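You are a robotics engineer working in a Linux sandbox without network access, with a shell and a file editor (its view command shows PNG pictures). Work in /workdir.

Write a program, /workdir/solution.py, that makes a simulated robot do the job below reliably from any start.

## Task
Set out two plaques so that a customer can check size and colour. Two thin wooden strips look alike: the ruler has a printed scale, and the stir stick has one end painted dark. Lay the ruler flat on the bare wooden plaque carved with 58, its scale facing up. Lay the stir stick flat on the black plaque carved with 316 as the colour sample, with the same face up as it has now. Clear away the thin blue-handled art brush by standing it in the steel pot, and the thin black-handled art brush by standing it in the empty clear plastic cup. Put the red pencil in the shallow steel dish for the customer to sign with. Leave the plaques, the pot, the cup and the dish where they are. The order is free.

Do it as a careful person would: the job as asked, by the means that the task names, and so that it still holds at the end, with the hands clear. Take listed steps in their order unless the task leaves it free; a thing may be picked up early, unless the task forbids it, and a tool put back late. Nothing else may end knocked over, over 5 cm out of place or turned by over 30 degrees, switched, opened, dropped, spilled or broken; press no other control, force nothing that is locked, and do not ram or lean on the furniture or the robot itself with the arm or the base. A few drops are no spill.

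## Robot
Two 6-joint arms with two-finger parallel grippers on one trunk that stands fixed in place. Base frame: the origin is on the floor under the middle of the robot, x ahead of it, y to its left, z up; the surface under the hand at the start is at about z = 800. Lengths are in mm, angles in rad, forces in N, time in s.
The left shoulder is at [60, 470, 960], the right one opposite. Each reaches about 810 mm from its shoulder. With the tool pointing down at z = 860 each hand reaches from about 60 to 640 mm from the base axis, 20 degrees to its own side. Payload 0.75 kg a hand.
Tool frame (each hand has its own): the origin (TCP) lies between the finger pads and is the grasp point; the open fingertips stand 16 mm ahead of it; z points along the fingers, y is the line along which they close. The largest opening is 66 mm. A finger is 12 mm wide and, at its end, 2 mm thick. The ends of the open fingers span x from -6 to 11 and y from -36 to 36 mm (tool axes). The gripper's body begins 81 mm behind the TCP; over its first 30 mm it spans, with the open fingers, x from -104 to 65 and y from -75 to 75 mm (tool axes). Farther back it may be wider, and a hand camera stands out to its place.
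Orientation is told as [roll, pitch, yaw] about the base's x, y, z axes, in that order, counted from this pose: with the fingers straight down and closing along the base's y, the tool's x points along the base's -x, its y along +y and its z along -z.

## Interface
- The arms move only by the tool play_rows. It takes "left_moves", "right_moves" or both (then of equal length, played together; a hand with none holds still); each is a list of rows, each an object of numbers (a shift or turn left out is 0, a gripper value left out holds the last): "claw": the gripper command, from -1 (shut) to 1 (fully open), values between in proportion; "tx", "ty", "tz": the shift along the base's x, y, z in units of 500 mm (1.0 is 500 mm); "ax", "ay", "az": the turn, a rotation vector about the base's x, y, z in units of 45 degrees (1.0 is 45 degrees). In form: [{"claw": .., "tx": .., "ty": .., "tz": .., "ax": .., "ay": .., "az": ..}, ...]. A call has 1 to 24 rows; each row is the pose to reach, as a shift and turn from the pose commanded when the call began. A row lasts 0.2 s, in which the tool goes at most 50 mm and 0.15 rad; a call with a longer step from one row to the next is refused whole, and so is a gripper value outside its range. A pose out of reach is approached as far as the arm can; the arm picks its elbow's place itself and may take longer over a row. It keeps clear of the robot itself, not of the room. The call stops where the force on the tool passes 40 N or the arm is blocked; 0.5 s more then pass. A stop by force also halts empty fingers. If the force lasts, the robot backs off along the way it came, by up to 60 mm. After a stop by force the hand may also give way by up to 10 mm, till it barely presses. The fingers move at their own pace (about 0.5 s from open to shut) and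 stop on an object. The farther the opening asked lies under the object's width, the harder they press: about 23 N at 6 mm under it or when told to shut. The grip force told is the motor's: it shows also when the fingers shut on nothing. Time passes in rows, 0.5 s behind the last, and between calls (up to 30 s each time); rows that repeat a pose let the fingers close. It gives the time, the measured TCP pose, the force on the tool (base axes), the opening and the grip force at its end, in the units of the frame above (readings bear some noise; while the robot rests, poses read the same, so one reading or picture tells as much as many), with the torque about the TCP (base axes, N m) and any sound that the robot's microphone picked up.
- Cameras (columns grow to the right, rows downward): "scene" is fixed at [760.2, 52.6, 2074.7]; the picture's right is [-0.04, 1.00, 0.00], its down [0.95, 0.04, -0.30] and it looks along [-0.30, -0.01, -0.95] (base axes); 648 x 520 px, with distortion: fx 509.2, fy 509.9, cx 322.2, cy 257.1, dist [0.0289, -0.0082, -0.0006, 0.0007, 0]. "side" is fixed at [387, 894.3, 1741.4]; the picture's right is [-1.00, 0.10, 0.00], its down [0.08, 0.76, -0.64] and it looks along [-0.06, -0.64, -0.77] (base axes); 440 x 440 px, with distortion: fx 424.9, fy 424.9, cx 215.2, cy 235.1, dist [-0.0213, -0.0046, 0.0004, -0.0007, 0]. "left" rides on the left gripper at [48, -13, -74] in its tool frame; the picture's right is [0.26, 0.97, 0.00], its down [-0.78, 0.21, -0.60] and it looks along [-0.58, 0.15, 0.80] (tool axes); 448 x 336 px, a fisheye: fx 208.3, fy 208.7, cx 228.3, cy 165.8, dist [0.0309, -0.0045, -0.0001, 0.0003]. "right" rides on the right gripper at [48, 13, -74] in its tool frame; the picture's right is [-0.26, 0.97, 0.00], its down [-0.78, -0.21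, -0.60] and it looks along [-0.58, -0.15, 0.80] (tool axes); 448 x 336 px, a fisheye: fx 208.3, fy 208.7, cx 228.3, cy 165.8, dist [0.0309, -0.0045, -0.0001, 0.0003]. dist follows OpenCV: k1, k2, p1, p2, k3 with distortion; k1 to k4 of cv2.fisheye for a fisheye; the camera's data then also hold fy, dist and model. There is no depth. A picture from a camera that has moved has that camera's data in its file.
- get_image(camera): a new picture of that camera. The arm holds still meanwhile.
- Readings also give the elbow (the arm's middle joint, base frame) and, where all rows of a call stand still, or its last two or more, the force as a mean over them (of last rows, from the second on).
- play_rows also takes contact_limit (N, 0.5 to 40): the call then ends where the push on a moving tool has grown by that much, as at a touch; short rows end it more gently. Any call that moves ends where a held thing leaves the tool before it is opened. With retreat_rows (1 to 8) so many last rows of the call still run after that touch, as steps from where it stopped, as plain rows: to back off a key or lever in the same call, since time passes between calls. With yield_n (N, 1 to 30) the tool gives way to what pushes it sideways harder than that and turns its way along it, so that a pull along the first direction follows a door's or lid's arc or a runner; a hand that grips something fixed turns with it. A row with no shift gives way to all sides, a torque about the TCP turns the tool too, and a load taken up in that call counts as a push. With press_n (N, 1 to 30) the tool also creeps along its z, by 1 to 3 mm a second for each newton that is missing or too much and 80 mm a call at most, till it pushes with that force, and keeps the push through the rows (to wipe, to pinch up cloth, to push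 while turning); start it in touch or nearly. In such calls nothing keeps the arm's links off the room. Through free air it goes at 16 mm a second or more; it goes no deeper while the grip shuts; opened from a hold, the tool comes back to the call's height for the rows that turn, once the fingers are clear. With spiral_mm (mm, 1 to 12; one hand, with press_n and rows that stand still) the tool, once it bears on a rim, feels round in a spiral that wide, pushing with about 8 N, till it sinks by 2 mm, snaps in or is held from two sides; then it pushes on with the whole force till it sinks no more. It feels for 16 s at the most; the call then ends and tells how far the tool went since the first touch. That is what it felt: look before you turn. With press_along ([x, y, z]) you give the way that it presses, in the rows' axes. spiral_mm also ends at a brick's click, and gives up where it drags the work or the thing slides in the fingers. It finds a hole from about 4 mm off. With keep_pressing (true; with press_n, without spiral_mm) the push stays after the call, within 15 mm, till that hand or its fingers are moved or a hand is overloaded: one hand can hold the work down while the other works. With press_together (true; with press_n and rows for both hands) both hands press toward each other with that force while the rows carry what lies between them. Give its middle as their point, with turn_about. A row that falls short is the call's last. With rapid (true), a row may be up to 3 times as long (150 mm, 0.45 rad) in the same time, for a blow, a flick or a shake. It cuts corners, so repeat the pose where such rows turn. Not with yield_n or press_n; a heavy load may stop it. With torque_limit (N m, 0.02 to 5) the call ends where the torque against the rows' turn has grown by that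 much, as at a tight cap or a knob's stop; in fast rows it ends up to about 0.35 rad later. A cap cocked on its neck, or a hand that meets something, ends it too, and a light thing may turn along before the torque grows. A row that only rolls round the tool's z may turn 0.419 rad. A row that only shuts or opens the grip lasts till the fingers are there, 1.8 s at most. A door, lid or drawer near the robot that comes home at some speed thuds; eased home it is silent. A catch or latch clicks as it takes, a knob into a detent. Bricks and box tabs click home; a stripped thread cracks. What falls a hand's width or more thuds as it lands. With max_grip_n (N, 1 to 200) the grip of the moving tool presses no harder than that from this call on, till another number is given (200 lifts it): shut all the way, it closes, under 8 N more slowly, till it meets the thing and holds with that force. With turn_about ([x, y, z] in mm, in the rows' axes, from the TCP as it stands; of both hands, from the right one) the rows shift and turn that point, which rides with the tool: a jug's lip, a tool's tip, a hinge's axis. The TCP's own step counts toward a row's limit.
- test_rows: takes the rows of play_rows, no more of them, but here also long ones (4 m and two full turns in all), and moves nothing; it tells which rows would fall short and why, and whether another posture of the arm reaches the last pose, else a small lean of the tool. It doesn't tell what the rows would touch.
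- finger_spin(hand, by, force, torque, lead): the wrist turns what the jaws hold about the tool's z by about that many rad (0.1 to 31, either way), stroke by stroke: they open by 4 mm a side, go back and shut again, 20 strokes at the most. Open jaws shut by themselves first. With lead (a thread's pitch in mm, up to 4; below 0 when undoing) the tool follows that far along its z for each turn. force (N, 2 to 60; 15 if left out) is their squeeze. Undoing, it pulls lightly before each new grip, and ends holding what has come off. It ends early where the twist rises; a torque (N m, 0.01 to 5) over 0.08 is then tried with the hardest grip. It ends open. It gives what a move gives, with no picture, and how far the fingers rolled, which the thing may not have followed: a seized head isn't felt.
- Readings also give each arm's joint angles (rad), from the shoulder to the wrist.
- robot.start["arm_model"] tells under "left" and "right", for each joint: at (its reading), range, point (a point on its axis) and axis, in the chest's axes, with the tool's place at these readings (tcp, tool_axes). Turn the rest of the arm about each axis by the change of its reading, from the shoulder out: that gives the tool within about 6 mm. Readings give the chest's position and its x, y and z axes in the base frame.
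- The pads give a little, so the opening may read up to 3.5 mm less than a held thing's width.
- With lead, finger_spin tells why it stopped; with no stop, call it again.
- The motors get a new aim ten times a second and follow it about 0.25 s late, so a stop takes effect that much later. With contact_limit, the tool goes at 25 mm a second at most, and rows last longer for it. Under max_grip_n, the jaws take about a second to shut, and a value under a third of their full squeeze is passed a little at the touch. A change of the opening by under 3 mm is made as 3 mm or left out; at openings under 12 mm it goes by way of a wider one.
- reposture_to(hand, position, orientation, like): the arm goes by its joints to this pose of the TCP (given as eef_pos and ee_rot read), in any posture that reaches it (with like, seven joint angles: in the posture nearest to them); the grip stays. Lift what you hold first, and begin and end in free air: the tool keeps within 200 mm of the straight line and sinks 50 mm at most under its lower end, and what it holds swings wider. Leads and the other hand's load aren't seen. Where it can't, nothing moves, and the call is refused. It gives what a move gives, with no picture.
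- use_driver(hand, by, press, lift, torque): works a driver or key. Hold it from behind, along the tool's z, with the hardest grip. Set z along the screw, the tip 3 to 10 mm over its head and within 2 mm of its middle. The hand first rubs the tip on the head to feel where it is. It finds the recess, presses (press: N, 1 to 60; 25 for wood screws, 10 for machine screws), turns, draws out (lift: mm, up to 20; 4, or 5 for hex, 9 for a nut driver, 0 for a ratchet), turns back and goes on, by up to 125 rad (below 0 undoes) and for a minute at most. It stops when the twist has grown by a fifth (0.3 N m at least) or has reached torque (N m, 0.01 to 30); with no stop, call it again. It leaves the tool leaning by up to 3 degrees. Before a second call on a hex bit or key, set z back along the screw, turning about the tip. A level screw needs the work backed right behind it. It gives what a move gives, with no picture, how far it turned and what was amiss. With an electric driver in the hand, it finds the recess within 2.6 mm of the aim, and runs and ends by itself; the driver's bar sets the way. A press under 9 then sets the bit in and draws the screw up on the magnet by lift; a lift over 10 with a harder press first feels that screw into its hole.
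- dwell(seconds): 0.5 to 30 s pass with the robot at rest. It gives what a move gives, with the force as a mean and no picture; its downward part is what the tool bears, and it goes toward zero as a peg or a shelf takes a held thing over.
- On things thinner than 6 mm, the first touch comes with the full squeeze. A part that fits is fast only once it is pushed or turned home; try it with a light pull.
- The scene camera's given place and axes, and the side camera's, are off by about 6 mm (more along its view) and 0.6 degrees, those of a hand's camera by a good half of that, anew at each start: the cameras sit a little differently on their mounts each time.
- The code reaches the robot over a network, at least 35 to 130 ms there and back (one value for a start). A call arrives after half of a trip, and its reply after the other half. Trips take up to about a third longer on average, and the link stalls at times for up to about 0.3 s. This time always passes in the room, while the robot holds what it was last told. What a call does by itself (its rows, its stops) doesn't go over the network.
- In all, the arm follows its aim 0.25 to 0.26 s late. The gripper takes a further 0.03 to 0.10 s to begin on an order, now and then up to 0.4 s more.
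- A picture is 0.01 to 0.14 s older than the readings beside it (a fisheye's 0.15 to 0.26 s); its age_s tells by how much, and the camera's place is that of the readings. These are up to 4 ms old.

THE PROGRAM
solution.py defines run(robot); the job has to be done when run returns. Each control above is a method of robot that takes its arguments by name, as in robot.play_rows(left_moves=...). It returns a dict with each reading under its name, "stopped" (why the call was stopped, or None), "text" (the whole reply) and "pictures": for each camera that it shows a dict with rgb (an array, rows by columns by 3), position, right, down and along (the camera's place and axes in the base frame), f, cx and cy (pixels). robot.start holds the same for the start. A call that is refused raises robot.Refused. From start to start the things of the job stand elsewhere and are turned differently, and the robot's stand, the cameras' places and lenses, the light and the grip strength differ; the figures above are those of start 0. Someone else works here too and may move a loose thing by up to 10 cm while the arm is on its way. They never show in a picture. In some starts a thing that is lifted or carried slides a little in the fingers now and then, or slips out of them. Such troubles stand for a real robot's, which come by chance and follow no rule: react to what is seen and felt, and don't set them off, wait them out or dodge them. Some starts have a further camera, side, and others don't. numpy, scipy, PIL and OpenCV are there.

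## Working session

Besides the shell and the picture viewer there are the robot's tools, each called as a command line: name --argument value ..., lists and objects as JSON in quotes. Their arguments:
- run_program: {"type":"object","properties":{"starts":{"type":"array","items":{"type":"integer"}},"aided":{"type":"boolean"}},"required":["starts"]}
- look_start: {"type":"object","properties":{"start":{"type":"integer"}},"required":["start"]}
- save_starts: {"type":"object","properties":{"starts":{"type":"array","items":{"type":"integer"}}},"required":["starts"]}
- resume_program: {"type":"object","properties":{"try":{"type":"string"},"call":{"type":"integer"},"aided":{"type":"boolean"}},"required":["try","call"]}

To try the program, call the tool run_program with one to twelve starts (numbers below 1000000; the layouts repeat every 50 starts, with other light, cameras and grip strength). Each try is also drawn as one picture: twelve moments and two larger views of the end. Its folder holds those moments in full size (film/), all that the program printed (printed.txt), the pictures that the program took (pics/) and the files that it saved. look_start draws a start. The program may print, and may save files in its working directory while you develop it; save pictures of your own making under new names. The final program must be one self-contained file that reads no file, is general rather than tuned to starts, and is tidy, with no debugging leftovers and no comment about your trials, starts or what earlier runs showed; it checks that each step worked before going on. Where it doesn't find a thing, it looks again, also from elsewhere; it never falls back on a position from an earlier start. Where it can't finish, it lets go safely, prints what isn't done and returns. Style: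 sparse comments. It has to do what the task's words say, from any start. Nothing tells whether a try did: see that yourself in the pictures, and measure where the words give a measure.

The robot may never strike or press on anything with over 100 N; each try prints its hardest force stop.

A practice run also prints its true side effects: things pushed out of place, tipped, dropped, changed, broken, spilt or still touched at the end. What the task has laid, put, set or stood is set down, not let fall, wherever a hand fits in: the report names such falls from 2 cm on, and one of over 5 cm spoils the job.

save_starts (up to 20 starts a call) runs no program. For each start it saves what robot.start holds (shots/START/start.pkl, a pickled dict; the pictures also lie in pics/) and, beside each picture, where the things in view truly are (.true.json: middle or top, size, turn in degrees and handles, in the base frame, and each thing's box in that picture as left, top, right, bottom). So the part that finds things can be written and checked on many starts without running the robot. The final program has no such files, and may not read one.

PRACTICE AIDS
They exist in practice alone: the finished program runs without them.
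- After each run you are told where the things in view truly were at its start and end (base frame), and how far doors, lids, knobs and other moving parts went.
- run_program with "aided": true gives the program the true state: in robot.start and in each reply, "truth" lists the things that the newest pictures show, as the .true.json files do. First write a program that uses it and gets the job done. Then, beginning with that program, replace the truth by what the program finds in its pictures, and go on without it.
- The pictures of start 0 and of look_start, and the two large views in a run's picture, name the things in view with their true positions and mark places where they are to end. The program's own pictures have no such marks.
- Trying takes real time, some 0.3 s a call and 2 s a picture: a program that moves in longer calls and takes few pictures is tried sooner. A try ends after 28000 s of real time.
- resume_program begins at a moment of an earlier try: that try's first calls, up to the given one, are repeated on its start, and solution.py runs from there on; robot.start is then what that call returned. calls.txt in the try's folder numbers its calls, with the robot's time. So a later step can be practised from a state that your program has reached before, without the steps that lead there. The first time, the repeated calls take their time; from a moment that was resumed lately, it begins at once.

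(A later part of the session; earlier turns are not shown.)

```bash
cd /workdir; sed -n 1,620p solution.py
```

```text
"""Lays the ruler and the stir stick on their plaques, stands the brushes and puts the pencil in the dish.

The scene camera finds the things. The hand cameras follow their edges, which also tells where the
hands truly are, and every grasp and release is steered by that. Lengths in mm, angles in rad.
"""
import collections
import contextlib
import copy
import dataclasses
import functools
import itertools

import cv2
import numpy as np
from scipy import ndimage, optimize
from scipy.spatial.transform import Rotation

TABLE = 800.0
UP = np.array([0.0, 0.0, 1.0])
DOWN = np.diag([-1.0, 1.0, -1.0])
SIDE = {"left": -1, "right": 1}


# ---------------------------------------------------------------- geometry

def rot(vector):
    return Rotation.from_rotvec(vector).as_matrix()


def turn_of(matrix):
    return Rotation.from_matrix(np.array(matrix)).as_rotvec()


def rot_about(axis, angle):
    i, j = (axis + 1) % 3, (axis + 2) % 3
    R = np.zeros(np.shape(angle) + (3, 3))
    R[..., axis, axis] = 1
    R[..., i, i] = R[..., j, j] = np.cos(angle)
    R[..., j, i], R[..., i, j] = np.sin(angle), -np.sin(angle)
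    return R


rot_x, rot_y, rot_z = (functools.partial(rot_about, axis) for axis in range(3))


def norm(vector):
    return np.linalg.norm(vector, axis=-1)


def unit(vector):
    return vector / np.maximum(norm(vector), 1e-9)[..., None]


def dots(a, b):
    return (a * b).sum(-1)


def ramp(value, low, high):
    return np.clip((value - float(low)) / float(high - low), 0, 1)


def vectors(*parts):
    return np.stack(np.broadcast_arrays(*parts), -1).astype(float)


def combinations(*choices):
    return np.array(list(itertools.product(*choices)), float).T


class Pose:
    """A place and three axes, the columns of R; or an array of such poses."""

    def __init__(self, p, R):
        self.p = np.asarray(p, float)
        self.R = np.broadcast_to(R, self.p.shape + (3,))

    def __getitem__(self, index):
        return Pose(self.p[index], self.R[index])

    def __matmul__(self, inner):
        return Pose(self.p + dots(self.R, inner.p[..., None, :]), self.R @ inner.R)

    @property
    def yaw(self):
        return np.arctan2(self.R[..., 1, 0], self.R[..., 0, 0])

    def inverse(self):
        back = np.swapaxes(self.R, -1, -2)
        return Pose(-dots(back, self.p[..., None, :]), back)

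    def place(self, points):
        return np.asarray(points) @ np.swapaxes(self.R, -1, -2) + (self.p if self.p.ndim == 1 else self.p[..., None, :])

    def local(self, points):
        return (np.asarray(points) - self.p) @ self.R

    def shifted(self, shift):
        return Pose(self.p + shift, self.R)

    def twisted(self, twist):
        return Pose(self.p + twist[:3], rot(twist[3:]) @ self.R)

    def twist_to(self, end):
        return np.r_[end.p - self.p, turn_of(end.R @ self.R.T)]


class View:
    """A picture with its lens and the camera's pose."""

    def __init__(self, picture):
        self.rgb = picture["rgb"].astype(np.float32)
        self.pose = Pose(picture["position"], Rotation.from_matrix(
            np.column_stack([picture["right"], picture["down"], picture["along"]])).as_matrix())
        self.focal = np.array([picture["f"], picture.get("fy", picture["f"])])
        self.middle = np.array([picture["cx"], picture["cy"]])
        self.dist = np.r_[picture.get("dist", []), np.zeros(5)]
        self.fisheye = picture.get("model") == "fisheye"

    def at(self, pose):
        view = copy.copy(self)
        view.pose = pose
        return view

    def project(self, points):
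        x, y, z = np.moveaxis(self.pose.local(points), -1, 0)
        k = self.dist
        if self.fisheye:
            r = np.maximum(np.hypot(x, y), 1e-9)
            angle = np.minimum(np.arctan2(r, z), 1.7)
            scale = angle * np.polyval([k[3], k[2], k[1], k[0], 1], angle ** 2) / r
            u, v = x * scale, y * scale
        else:
            a, b = (np.clip(c / np.maximum(z, 1), -1.5, 1.5) for c in (x, y))
            r2 = a * a + b * b
            scale = np.polyval([k[4], k[1], k[0], 1], r2)
            u = a * scale + 2 * k[2] * a * b + k[3] * (r2 + 2 * a * a)
            v = b * scale + k[2] * (r2 + 2 * b * b) + 2 * k[3] * a * b
        return np.stack([u, v], -1) * self.focal + self.middle

    def shows(self, pixels, margin=4):
        size = np.array(self.rgb.shape[1::-1])
        inside = ((pixels > margin) & (pixels < size - 1 - margin)).all(-1)
        if self.fisheye:
            inside &= np.linalg.norm(pixels - self.middle, axis=-1) < size[0] / 2 - margin
        return inside

    def colours(self, pixels):
        flat = pixels.reshape(len(pixels), -1, 2).astype(np.float32)
        colours = cv2.remap(self.rgb, flat[..., 0], flat[..., 1], cv2.INTER_LINEAR, borderMode=cv2.BORDER_REPLICATE)
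        return colours.reshape(*pixels.shape[:-1], 3)

    def changes(self, earlier, points):
        """From 0 to 1, how much each point looks unlike it did in an earlier picture of the same camera."""
        difference = copy.copy(self)
        difference.rgb = cv2.GaussianBlur(self.rgb - earlier.rgb, (0, 0), 0.8)
        grain = np.median(norm(difference.rgb))
        return ramp(norm(difference.colours(self.project(points))), 2 * grain + 4, 3 * grain + 9)


# ---------------------------------------------------------------- the arms' kinematics and shape

UPPER_ARM, FOREARM, HAND, BEND = 305.9, 300.0, 199.7, 0.1974
LOWEST, HIGHEST = np.array([[-2.0, -1.5, 0.62, -2.0, 0.4, -2.8], [2.0, 1.12, 2.95, 2.0, 2.08, 2.8]])
JOINT_ENDS = np.array([[-3.0, -1.75, 0.1, -3.0, -1.75, -3.0], [3.0, 1.19, 3.05, 3.0, 2.15, 3.0]])
FINGERTIP = np.array([3.7, 0, 16.3])


def other(hand):
    return "left" if hand == "right" else "right"


def shoulder(hand):
    return np.array([60.0, -470.0 * SIDE[hand], 960.0])


def skeleton(hand, joints):
    """The elbow, the wrist and the tool's pose."""
    q, side = np.moveaxis(joints, -1, 0), SIDE[hand]
    fore = rot_z(side * q[0]) @ rot_y(q[1] + q[2])
    elbow = shoulder(hand) + UPPER_ARM * (rot_z(side * q[0]) @ rot_y(q[1] + BEND))[..., 2]
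    wrist = elbow + FOREARM * fore[..., 2]
    R = fore @ rot_z(side * q[3]) @ rot_y(q[4]) @ rot_z(side * q[5])
    return elbow, wrist, Pose(wrist + HAND * R[..., 2], R)


def tool_at(hand, joints):
    return skeleton(hand, joints)[2]


def joints_for(hand, tool):
    """The joint angles for a tool pose; the arm is stretched out toward one that is too far."""
    wrist, side = tool.p - HAND * tool.R[..., 2] - shoulder(hand), SIDE[hand]
    bend = np.arccos(np.clip((dots(wrist, wrist) - UPPER_ARM ** 2 - FOREARM ** 2) / (2 * UPPER_ARM * FOREARM), -1, 1))
    lean = (np.arctan2(norm(wrist[..., :2]), wrist[..., 2])
            - np.arctan2(FOREARM * np.sin(bend), UPPER_ARM + FOREARM * np.cos(bend)))
    heading = np.arctan2(wrist[..., 1], wrist[..., 0])
    M = rot_y(-lean - bend) @ rot_z(-heading) @ tool.R
    return vectors(side * heading, lean - BEND, bend + BEND, side * np.arctan2(M[..., 1, 2], M[..., 0, 2]),
                   np.arccos(np.clip(M[..., 2, 2], -1, 1)), side * np.arctan2(M[..., 2, 1], -M[..., 2, 0]))


def strain(joints):
    """What a posture costs; infinite outside the range in which the arm works well."""
    elbow, twist, wrist, roll = np.moveaxis(joints, -1, 0)[2:]
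    beyond = np.maximum([(1.15 - elbow) / 0.25, (0.85 - elbow) / 0.05, np.abs(twist) / 1.5,
                         (0.8 - wrist) / 0.25, (np.abs(roll) - 2.4) / 0.3], 0)
    return np.where(((joints > LOWEST) & (joints < HIGHEST)).all(-1), (beyond ** 2).sum(0), np.inf)


def gripper_balls(opening):
    """Balls (x, y, z, radius) that cover the gripper, in the tool frame."""
    finger = np.array([[0, 1.4, 15, 1.4], [3.7, 1.4, 15, 1.4], [7.4, 1.4, 15, 1.4], [-1, 3, 8, 3], [7, 3, 8, 3],
                       [-2.5, 5, -2, 5], [7, 5, -2, 5], [-4, 8, -15, 8], [7, 8, -15, 8], [-5, 14, -32, 14],
                       [8, 14, -32, 14], [-8, 20, -58, 21], [8, 20, -58, 21], [8, 38, -58, 20]])
    finger[:, 1] += opening / 2
    body = [[0, y, -100, 27] for y in (-54, -27, 0, 27, 54)] + [
        [45, -14, -88, 24], [45, 14, -88, 24], [42, 0, -122, 28], [-50, 0, -116, 30], [-80, -10, -106, 28],
        [-80, 10, -106, 28], [0, 0, -130, 42], [0, 0, -165, 42]]
    return np.vstack([finger, finger * [1, -1, 1, 1], body])


def arm_balls(hand, joints, opening):
    """The middles and radii of balls that cover the gripper and the forearm."""
    elbow, wrist, tool = skeleton(hand, joints)
    balls = gripper_balls(opening)
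    fore = wrist[..., None, :] + np.linspace(0, 1, 9)[:, None] * (elbow - wrist)[..., None, :]
    return np.concatenate([tool.place(balls[:, :3]), fore], -2), np.r_[balls[:, 3], [42] * 9]


def first_hit(eye, rays, middles, radii):
    """How far each ray runs before it meets one of the balls."""
    along = rays @ (middles - eye).T
    hit = (dots(middles - eye, middles - eye) - along ** 2 < radii ** 2) & (along > 0)
    return np.where(hit, along, np.inf).min(1)


# ---------------------------------------------------------------- the things and their outlines

# Colour mixes in which a thing is darker than the table.
WARM, COLD, RED, GREY = np.array([[-0.6, 0, 1], [1, 0, -0.4], [-0.2, 1, 0], [0.25, 0.25, 0.25]])
FLAT = Pose(TABLE * UP, np.eye(3))


class Edges:
    """Points on an outline, with its direction, the way out of the thing and the mix that shows it.

    An edge is a SIDE or an END against the table, a MARK within the thing, FAINT or against ANY ground.
    """

    FIELDS = ("point", "along", "out", "mix", "kind")
    SIDE, END, MARK, FAINT, ANY = range(5)

    def __init__(self, point, along, out, mix, kind=SIDE):
        count = len(point)
        self.point, self.along, self.out, self.mix = (np.broadcast_to(v, (count, 3)) for v in (point, along, out, mix))
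        self.kind = np.broadcast_to(kind, count).copy()

    def __getitem__(self, chosen):
        return Edges(*(getattr(self, field)[chosen] for field in self.FIELDS))

    @staticmethod
    def join(parts):
        return Edges(*(np.concatenate([getattr(part, field) for part in parts]) for field in Edges.FIELDS))


class Thing:
    """Its x is its long axis and its origin is at its foot; seat is its height and tilt where it lies."""

    height = 0
    faint = printed = False

    def __init__(self, name):
        self.name = name
        self.pose = None
        self.seat = FLAT
        self.settled = False
        self.overturned = False


class Slab(Thing):
    def __init__(self, name, length, width, height, jagged=0, printed=False):
        super().__init__(name)
        self.length, self.width, self.height, self.jagged, self.printed = length, width, height, jagged, printed

    def edges(self, view):
        eye, x, y = view.pose.p, self.pose.R[:, 0], self.pose.R[:, 1]
        sides = [(x, y, self.length - 2 * self.jagged, self.width, Edges.SIDE)]
        if not self.jagged:
            sides.append((y, x, self.width, self.length, Edges.END))
        parts = []
        for (along, across, length, width, kind), sign in itertools.product(sides, (-1, 1)):
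            middle = self.pose.p + sign * across * width / 2
            if (eye - middle) @ across * sign < 0:
                middle = middle + self.height * self.pose.R[:, 2]
            spots = np.linspace(5 - length / 2, length / 2 - 5, int(length / 6))
            parts.append(Edges(middle + np.outer(spots, along), along, sign * across, WARM, kind))
        return Edges.join(parts)

    def distance(self, points):
        half = np.array([self.length, self.width, self.height]) / 2
        beyond = np.abs(self.pose.local(points) - half * UP) - half
        return norm(np.maximum(beyond, 0)) + np.minimum(beyond.max(-1), 0)

    def crossing(self, eye, rays):
        eye, rays = self.pose.local(eye), rays @ self.pose.R
        reach = (np.linspace(0, self.height, 3) - eye[2]) / np.minimum(rays[:, 2:], -0.01)
        spots = np.abs(eye[:2] + reach[..., None] * rays[:, None, :2])
        return np.where((spots < np.array([self.length, self.width]) / 2 + 1.5).all(-1), reach, np.inf).min(1)

    def balls(self):
        x, y = combinations(np.linspace(-0.5, 0.5, 21) * (self.length - 4), np.array([-0.5, 0.5]) * (self.width - 4))
        return vectors(x, y, self.height / 2), np.full(len(x), self.height / 2)

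    def shows_print(self, view, sees):
        """Whether a close view shows print on the upper face; unlike the wood's grain, it changes along the strip."""
        end, side = self.length / 2 - 6, self.width / 2 - 4
        x, y = np.meshgrid(np.arange(-end, end, 0.5), np.arange(-side, side, 0.5))
        points = self.pose.place(vectors(x, y, self.height))
        away = norm(points - view.pose.p)
        visible = sees(points.reshape(-1, 3)).reshape(x.shape)
        near = ndimage.binary_erosion(visible & (away < away.min() + 25), np.ones((1, 21)))
        shade = np.log(view.colours(view.project(points))[..., 0] + 10)
        detail = ndimage.gaussian_filter(shade, (2, 1.5)) - ndimage.gaussian_filter(shade, (2, 6))
        return detail[near].std() > 0.013 if near.sum() > 1000 else not self.overturned

    def holds(self, thing):
        return self.spans(self.pose.local(thing.pose.place(thing.balls()[0])))

    def spans(self, points):
        return (np.abs(points[..., :2]) < [self.length / 2 - 8, self.width / 2 - 2]).all((-1, -2))

    def resting_poses(self, thing):
        """The ways, in its own frame, in which a strip can lie wholly on this plaque."""
        x, y, yaw = combinations(np.arange(-40, 41, 10), np.arange(-48, 49, 4), np.radians(np.arange(-16, 17, 2)))
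        poses = Pose(vectors(x, y, self.height), rot_z(yaw))
        return poses[self.spans(poses.place(thing.balls()[0]))]


class Rod(Thing):
    """profile: (place, radius) pairs; plain: spans of even colour; rings: (place, way out) where one ends."""

    def __init__(self, name, profile, plain, rings):
        super().__init__(name)
        self.spots, self.radii = np.array(profile, float).T
        self.plain, self.rings = plain, rings
        self.length = self.spots[-1] - self.spots[0]
        self.width = self.height = 2 * self.radii.max()

    def radius(self, spot):
        return np.interp(spot, self.spots, self.radii)

    def axis(self, spots):
        return self.pose.place(np.outer(spots, [1, 0, 0]) + UP * self.height / 2)

    def edges(self, view):
        eye, x, parts = view.pose.p, self.pose.R[:, 0], []
        for start, end, mix in self.plain:
            spots = np.linspace(start, end, max(7, int((end - start) / 6)))
            middle = self.axis(spots)
            across = unit(np.cross(x, middle - eye))
            blur = 1.3 * norm(middle - eye) / view.focal[0]
            radius = (self.radius(spots) ** 4 + blur ** 4) ** 0.25
            for out in (across, -across):
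                parts.append(Edges(middle + out * radius[:, None], x, out, mix))
        for spot, sign, mix in self.rings:
            middle = self.axis([spot])[0]
            across = unit(np.cross(x, middle - eye))
            points = middle + (np.outer([-0.35, 0, 0.35], across) + 0.85 * np.cross(x, across)) * self.radius(spot)
            parts.append(Edges(points, across * 0.2, sign * x, mix, Edges.END if spot == self.spots[0] else Edges.MARK))
        return Edges.join(parts)

    def distance(self, points):
        local = self.pose.local(points) - UP * self.height / 2
        spot = np.clip(local[..., 0], self.spots[0], self.spots[-1])
        local[..., 0] -= spot
        return norm(local) - self.radius(spot)

    def crossing(self, eye, rays):
        spots = np.arange(self.spots[0], self.spots[-1], 3.0)
        return first_hit(eye, rays, self.axis(spots), self.radius(spots) + 2)

    def balls(self):
        spots = np.linspace(self.spots[0], self.spots[-1], 21)
        return vectors(spots, 0, self.height / 2), self.radius(spots)


class Vessel(Thing):
    def __init__(self, name, foot, rim, height, clear=False):
        super().__init__(name)
        self.foot, self.rim, self.height, self.faint = foot, rim, height, clear
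        self.length = self.width = 2 * rim

    def edges(self, view):
        parts, kind = [], Edges.FAINT if self.faint else Edges.SIDE
        for radius, height in [(self.rim, self.height)] + [(self.foot, 0)] * self.faint:
            angles = np.linspace(0, 2 * np.pi, int(radius * 1.1), endpoint=False)
            out = np.column_stack([np.cos(angles), np.sin(angles), 0 * angles])
            ring = Edges(self.pose.p + radius * out + height * UP, np.cross(UP, out), out, GREY, kind)
            parts.append(ring[unit(view.pose.p - ring.point)[:, 2] > 0.35])
        return Edges.join(parts)

    def distance(self, points):
        local = np.asarray(points) - self.pose.p
        beside = vectors(norm(local[..., :2]) - self.foot, local[..., 2])
        wall = np.array([self.rim - self.foot, self.height])
        return norm(beside - np.clip(beside @ wall / (wall @ wall), 0, 1)[..., None] * wall)

    def crossing(self, eye, rays):
        shares = np.linspace(0, 1, 12)
        reach = (TABLE + self.height * shares - eye[2]) / np.minimum(rays[:, 2:], -0.01)
        radial = norm(eye[:2] + reach[..., None] * rays[:, None, :2] - self.pose.p[:2])
        inside = radial < self.foot + (self.rim - self.foot) * shares + 1.5
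        return np.where(inside & (reach > 0), reach, np.inf).min(1)

    def holds(self, thing):
        return norm(thing.pose.place(thing.balls()[0])[:, :2] - self.pose.p[:2]).min() < self.foot - 5

    def resting_poses(self, thing):
        """The ways, in its own frame, in which a rod can lean on this vessel's rim."""
        heading, skew, inset = combinations(np.radians(np.arange(0, 360, 2)), np.linspace(-0.6, 0.6, 9), (3, 14, 28))
        foot = rot_z(heading + skew)[..., 0] * (inset - self.foot)[:, None] + 4 * UP
        way = unit(rot_z(heading) @ np.array([self.rim - 4, 0, self.height + 3]) - foot)
        R = rot_z(np.arctan2(way[:, 1], way[:, 0])) @ rot_y(-np.arcsin(way[:, 2]))
        return Pose(foot + R @ np.array([thing.length / 2, 0, -thing.height / 2]), R)


class Border(Thing):
    """An edge of the table, which lies on its +y side."""

    length = 0

    def edges(self, view):
        spots = np.arange(-self.length / 2, self.length / 2, 9.0)
        edges = Edges(self.pose.place(np.outer(spots, [1, 0, 0])), self.pose.R[:, 0], self.pose.R[:, 1], GREY)
        return edges[np.full(len(spots), self.pose.local(view.pose.p)[1] > 0)]

    def crossing(self, eye, rays):
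        reach = (TABLE - eye[2]) / np.minimum(rays[:, 2], -0.01)
        return np.where(self.pose.local(eye + reach[:, None] * rays)[:, 1] < 1.5, reach, np.inf)


def make_things():
    brush = [(-112, 1.1), (-82, 2.2), (-42, 3.2), (-2, 4.0), (23, 4.4), (38, 4.2), (51, 3.3),
             (82.5, 2.8), (90, 3.6), (100, 2.6), (112, 0.9)]
    pencil = [(-88.5, 3.5), (72.5, 3.5), (88.5, 0.6)]

    def art_brush(name, mix):
        return Rod(name, brush, [(-104, 48, mix), (86, 106, WARM)], [(-112, -1, mix), (51, 1, mix), (82.5, -1, WARM)])

    things = [
        Slab("ruler", 312, 34, 3, printed=True), Slab("stir stick", 300, 27, 4),
        Slab("bare plaque", 399, 130, 19, jagged=32), Slab("black plaque", 399, 130, 19, jagged=32),
        art_brush("blue brush", COLD), art_brush("black brush", GREY),
        Rod("pencil", pencil, [(-58, 70, WARM)], [(-64, -1, RED), (72.5, 1, RED)]),
        Vessel("pot", 40, 40, 105), Vessel("cup", 35, 46.5, 85, clear=True), Vessel("dish", 64, 74.5, 41),
        Border("near edge"), Border("side edge")]
    return {thing.name: thing for thing in things}


def finger_edges(opening):
    """The outline of both fingertips as the hand's camera sees it, in the tool frame."""
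    shape = np.array([[15, 15.55, -15], [8.6, 2.75, 16], [8.3, 0.2, 16.3], [-1.16, 0.2, 16.3], [-13.9, 3.6, -20]])
    parts = []
    for sign in (-1, 1):
        corners = (shape + [0, opening / 2, 0]) * [1, sign, 1]
        for start, end, count, out in ((0, 1, 8, [1, sign, 0.5]), (2, 3, 4, [0, -sign, 0]), (3, 4, 8, [0, -sign, 0])):
            a, b = corners[start], corners[end]
            points = a + np.outer(np.linspace(0.15, 0.85, count), b - a)
            parts.append(Edges(points, unit(b - a), unit(np.array(out, float)), GREY))
    return Edges.join(parts)


def finger_mask(view, tool, opening):
    """Pixels that the fingers may cover."""
    mask = np.zeros(view.rgb.shape[:2], np.uint8)
    for sign in (-1, 1):
        hull = np.array([[8.6, 0, 16.3], [-1.2, 0, 16.3], [8.6, 3, 16], [15, 16, -15], [21, 28, -32], [27, 45, -45],
                         [24, 60, -70], [-14, 3, -20], [-26, 5, -55], [-30, 5, -80], [20, 0, -50], [0, 50, -90]])
        pixels = view.project(tool.place((hull + [0, opening / 2, 0]) * [1, sign, 1]))
        cv2.fillConvexPoly(mask, cv2.convexHull(pixels.round().astype(np.int32)), 1)
    return cv2.dilate(mask, np.ones((9, 9), np.uint8)) > 0


# ---------------------------------------------------------------- finding the things from above

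WARP = cv2.INTER_LINEAR | cv2.WARP_INVERSE_MAP


class TopView:
    """The table as seen straight from above, in colours relative to its own white."""

    CELL = 2.5
    XS, YS = np.arange(150, 880, CELL), np.arange(-800, 780, CELL)
    GRID = np.stack(np.meshgrid(XS, YS, indexing="ij"), -1)

    def __init__(self, view):
        self.view = view
        rgb, self.seen = self.level(TABLE + 3)
        self.white = self.fit_white(rgb)
        self.rgb = np.where(self.seen[..., None], rgb / self.white, 0.5).astype(np.float32)
        red, green, blue = np.moveaxis(self.rgb, -1, 0)
        self.bare = (self.rgb.min(-1) > 0.72) & (np.ptp(self.rgb, axis=-1) < 0.1)

    def points(self, height):
        return np.dstack([self.GRID, np.full(self.GRID.shape[:2], height)])

    def level(self, height):
        pixels = self.view.project(self.points(height))
        return self.view.colours(pixels), self.view.shows(pixels, 1)

    def fit_white(self, rgb):
        x, y = np.moveaxis((self.GRID - self.GRID.mean((0, 1))) / 700, -1, 0)
        terms = np.stack([1 + 0 * x, x, y, x * x, x * y, y * y], -1)
        few, colours = terms[::4, ::4][self.seen[::4, ::4]], rgb[::4, ::4][self.seen[::4, ::4]]
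        white = np.median(colours[colours.min(1) >= np.percentile(colours.min(1), 65)], 0)
        for tolerance in (0.2, 0.1, 0.06):
            table = (np.abs(colours / white - 1) < tolerance).all(1)
            factors = np.linalg.lstsq(few[table], colours[table], rcond=None)[0]
            white = few @ factors
        return np.maximum(terms @ factors, 20)

    def cell(self, points):
        index = np.round((np.asarray(points)[..., :2] - self.GRID[0, 0]) / self.CELL).astype(int)
        return tuple(np.moveaxis(np.clip(index, 0, np.array(self.seen.shape) - 1), -1, 0))

    def room(self, thing):
        """How far it is from each cell to anything but bare table and that thing."""
        own = thing.distance(self.points(TABLE)) < 10
        return ndimage.distance_transform_edt(ndimage.binary_closing(self.bare | own, np.ones((4, 4)))) * self.CELL

    def border(self, axis):
        """The line where the table begins along x (0) or y (1): its middle, direction and length."""
        table = np.moveaxis(ndimage.binary_opening(self.bare, np.ones((9, 9))), axis, 0)
        grid, seen = np.moveaxis(self.GRID, axis, 0), np.moveaxis(self.seen, axis, 0)
        first, lines = table.argmax(0), np.arange(table.shape[1])
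        real = (first > 2) & seen[np.maximum(first - 3, 0), lines]
        points = grid[first, lines][real]
        if len(points) < 60:
            return None
        best = np.zeros(len(points), bool)
        for a, b in np.random.default_rng(0).choice(len(points), (60, 2)):
            way = unit(points[b] - points[a])
            near = np.abs((points - points[a]) @ [-way[1], way[0]]) < 4
            if abs(way[1 - axis]) > 0.9 and near.sum() > best.sum():
                best = near
        if best.sum() < 60:
            return None
        way = np.linalg.svd(points[best] - points[best].mean(0), full_matrices=False)[2][0]
        way *= np.sign(-way[1] if axis == 0 else way[0])
        reach = np.percentile((points[best] - points[best].mean(0)) @ way, [2, 98])
        middle = points[best].mean(0) + way * reach.mean()
        return np.r_[middle, np.arctan2(way[1], way[0])], np.ptp(reach)

    def long_things(self, things, shown):
        """The best (score, x, y, yaw) for plaques, strips and rods; cells that are not shown count as bare."""
        far = 0.4 * ramp(self.GRID[..., 0], 730, 790)
        layers = np.dstack([1 + shown[..., None] * (self.rgb - 1), far]).astype(np.float32)
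        rows, columns = self.seen.shape
        best = {thing.name: (-np.inf,) for thing in things}
        eye = self.view.pose.p
        for degrees in np.arange(0, 180, 3.0) if things else ():
            c, s = np.cos(np.radians(degrees)), np.sin(np.radians(degrees))
            size = np.array([abs(c) * rows + abs(s) * columns, abs(s) * rows + abs(c) * columns]).astype(int)
            back = np.array([[s, c, 0], [c, -s, 0]])
            back[:, 2] = np.array([columns, rows]) / 2 - back[:, :2] @ size / 2
            turned = cv2.warpAffine(layers, back, tuple(size.tolist()), flags=WARP, borderValue=(0.5,) * 4)
            *colours, out_of_reach = cv2.split(turned)
            patterns = Patterns(colours, self.CELL)
            for thing in things:
                for half_turns, score in enumerate(patterns.scores(thing.name)):
                    _, top, _, spot = cv2.minMaxLoc(score - out_of_reach)
                    yaw = np.radians(degrees + 180 * half_turns)
                    if thing.pose and thing.name == "stir stick":
                        top += 0.04 * np.cos(yaw - thing.pose.yaw)
                    if top > best[thing.name][0]:
                        place = self.GRID[0, 0] + (back @ np.r_[spot, 1])[::-1] * self.CELL
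                        place += (eye[:2] - place) * (0.7 * thing.height - 3) / (eye[2] - TABLE)
                        best[thing.name] = (top, *place, yaw)
        return best

    def vessel(self, vessel, shown):
        """The best (score, x, y, yaw) for a round thing, from its rim and the shade inside it."""
        rgb = (self.level(TABLE + vessel.height)[0] / self.white).astype(np.float32)
        grey = cv2.GaussianBlur(rgb.mean(-1), (0, 0), 0.8)
        slope = [cv2.Sobel(grey, cv2.CV_32F, *order, scale=1 / 8) for order in ((0, 1), (1, 0))]
        full = 0.012 if vessel.faint else 0.05
        votes, angles = np.zeros_like(grey), np.linspace(0, 2 * np.pi, 48, endpoint=False)
        for c, s in zip(np.cos(angles).tolist(), np.sin(angles).tolist()):
            outward, around = slope[0] * c + slope[1] * s, np.abs(slope[1] * c - slope[0] * s)
            vote = ramp((np.abs(outward) if vessel.faint else outward) - 1.5 * around, 0, full)
            votes += shift(vote, s * vessel.rim / self.CELL, c * vessel.rim / self.CELL) / len(angles)
        size = int(1.8 * vessel.rim / self.CELL) | 1
        disc = cv2.getStructuringElement(cv2.MORPH_ELLIPSE, (size, size)).astype(np.float32)

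        def inside(image):
            return cv2.filter2D(image, -1, disc / disc.sum())

        shade = inside(grey)
        if vessel.faint:
            spread = np.sqrt(np.maximum(inside(grey ** 2) - shade ** 2, 0))
            fits = ramp(shade, 0.6, 0.72) * ramp(shade, 1.0, 0.96) * ramp(spread, 0.17, 0.11)
        else:
            fits = ramp(shade, 0.95, 0.8) * ramp(shade, 0.12, 0.2)
        _, top, _, (column, row) = cv2.minMaxLoc(votes * fits * shown * ramp(inside(np.ptp(rgb, axis=-1)), 0.16, 0.1))
        return top, self.XS[row], self.YS[column], 0.0


def shift(image, right, down):
    """The image as read so many pixels to the right and down."""
    matrix = np.array([[1, 0, right], [0, 1, down]], float)
    return cv2.warpAffine(image, matrix, image.shape[1::-1], flags=WARP, borderMode=cv2.BORDER_REPLICATE)


class Patterns:
    """How well each long thing matches a top view, lying along its rows."""

    def __init__(self, colours, cell):
        self.cell = cell
        self.red, self.green, self.blue = colours
```

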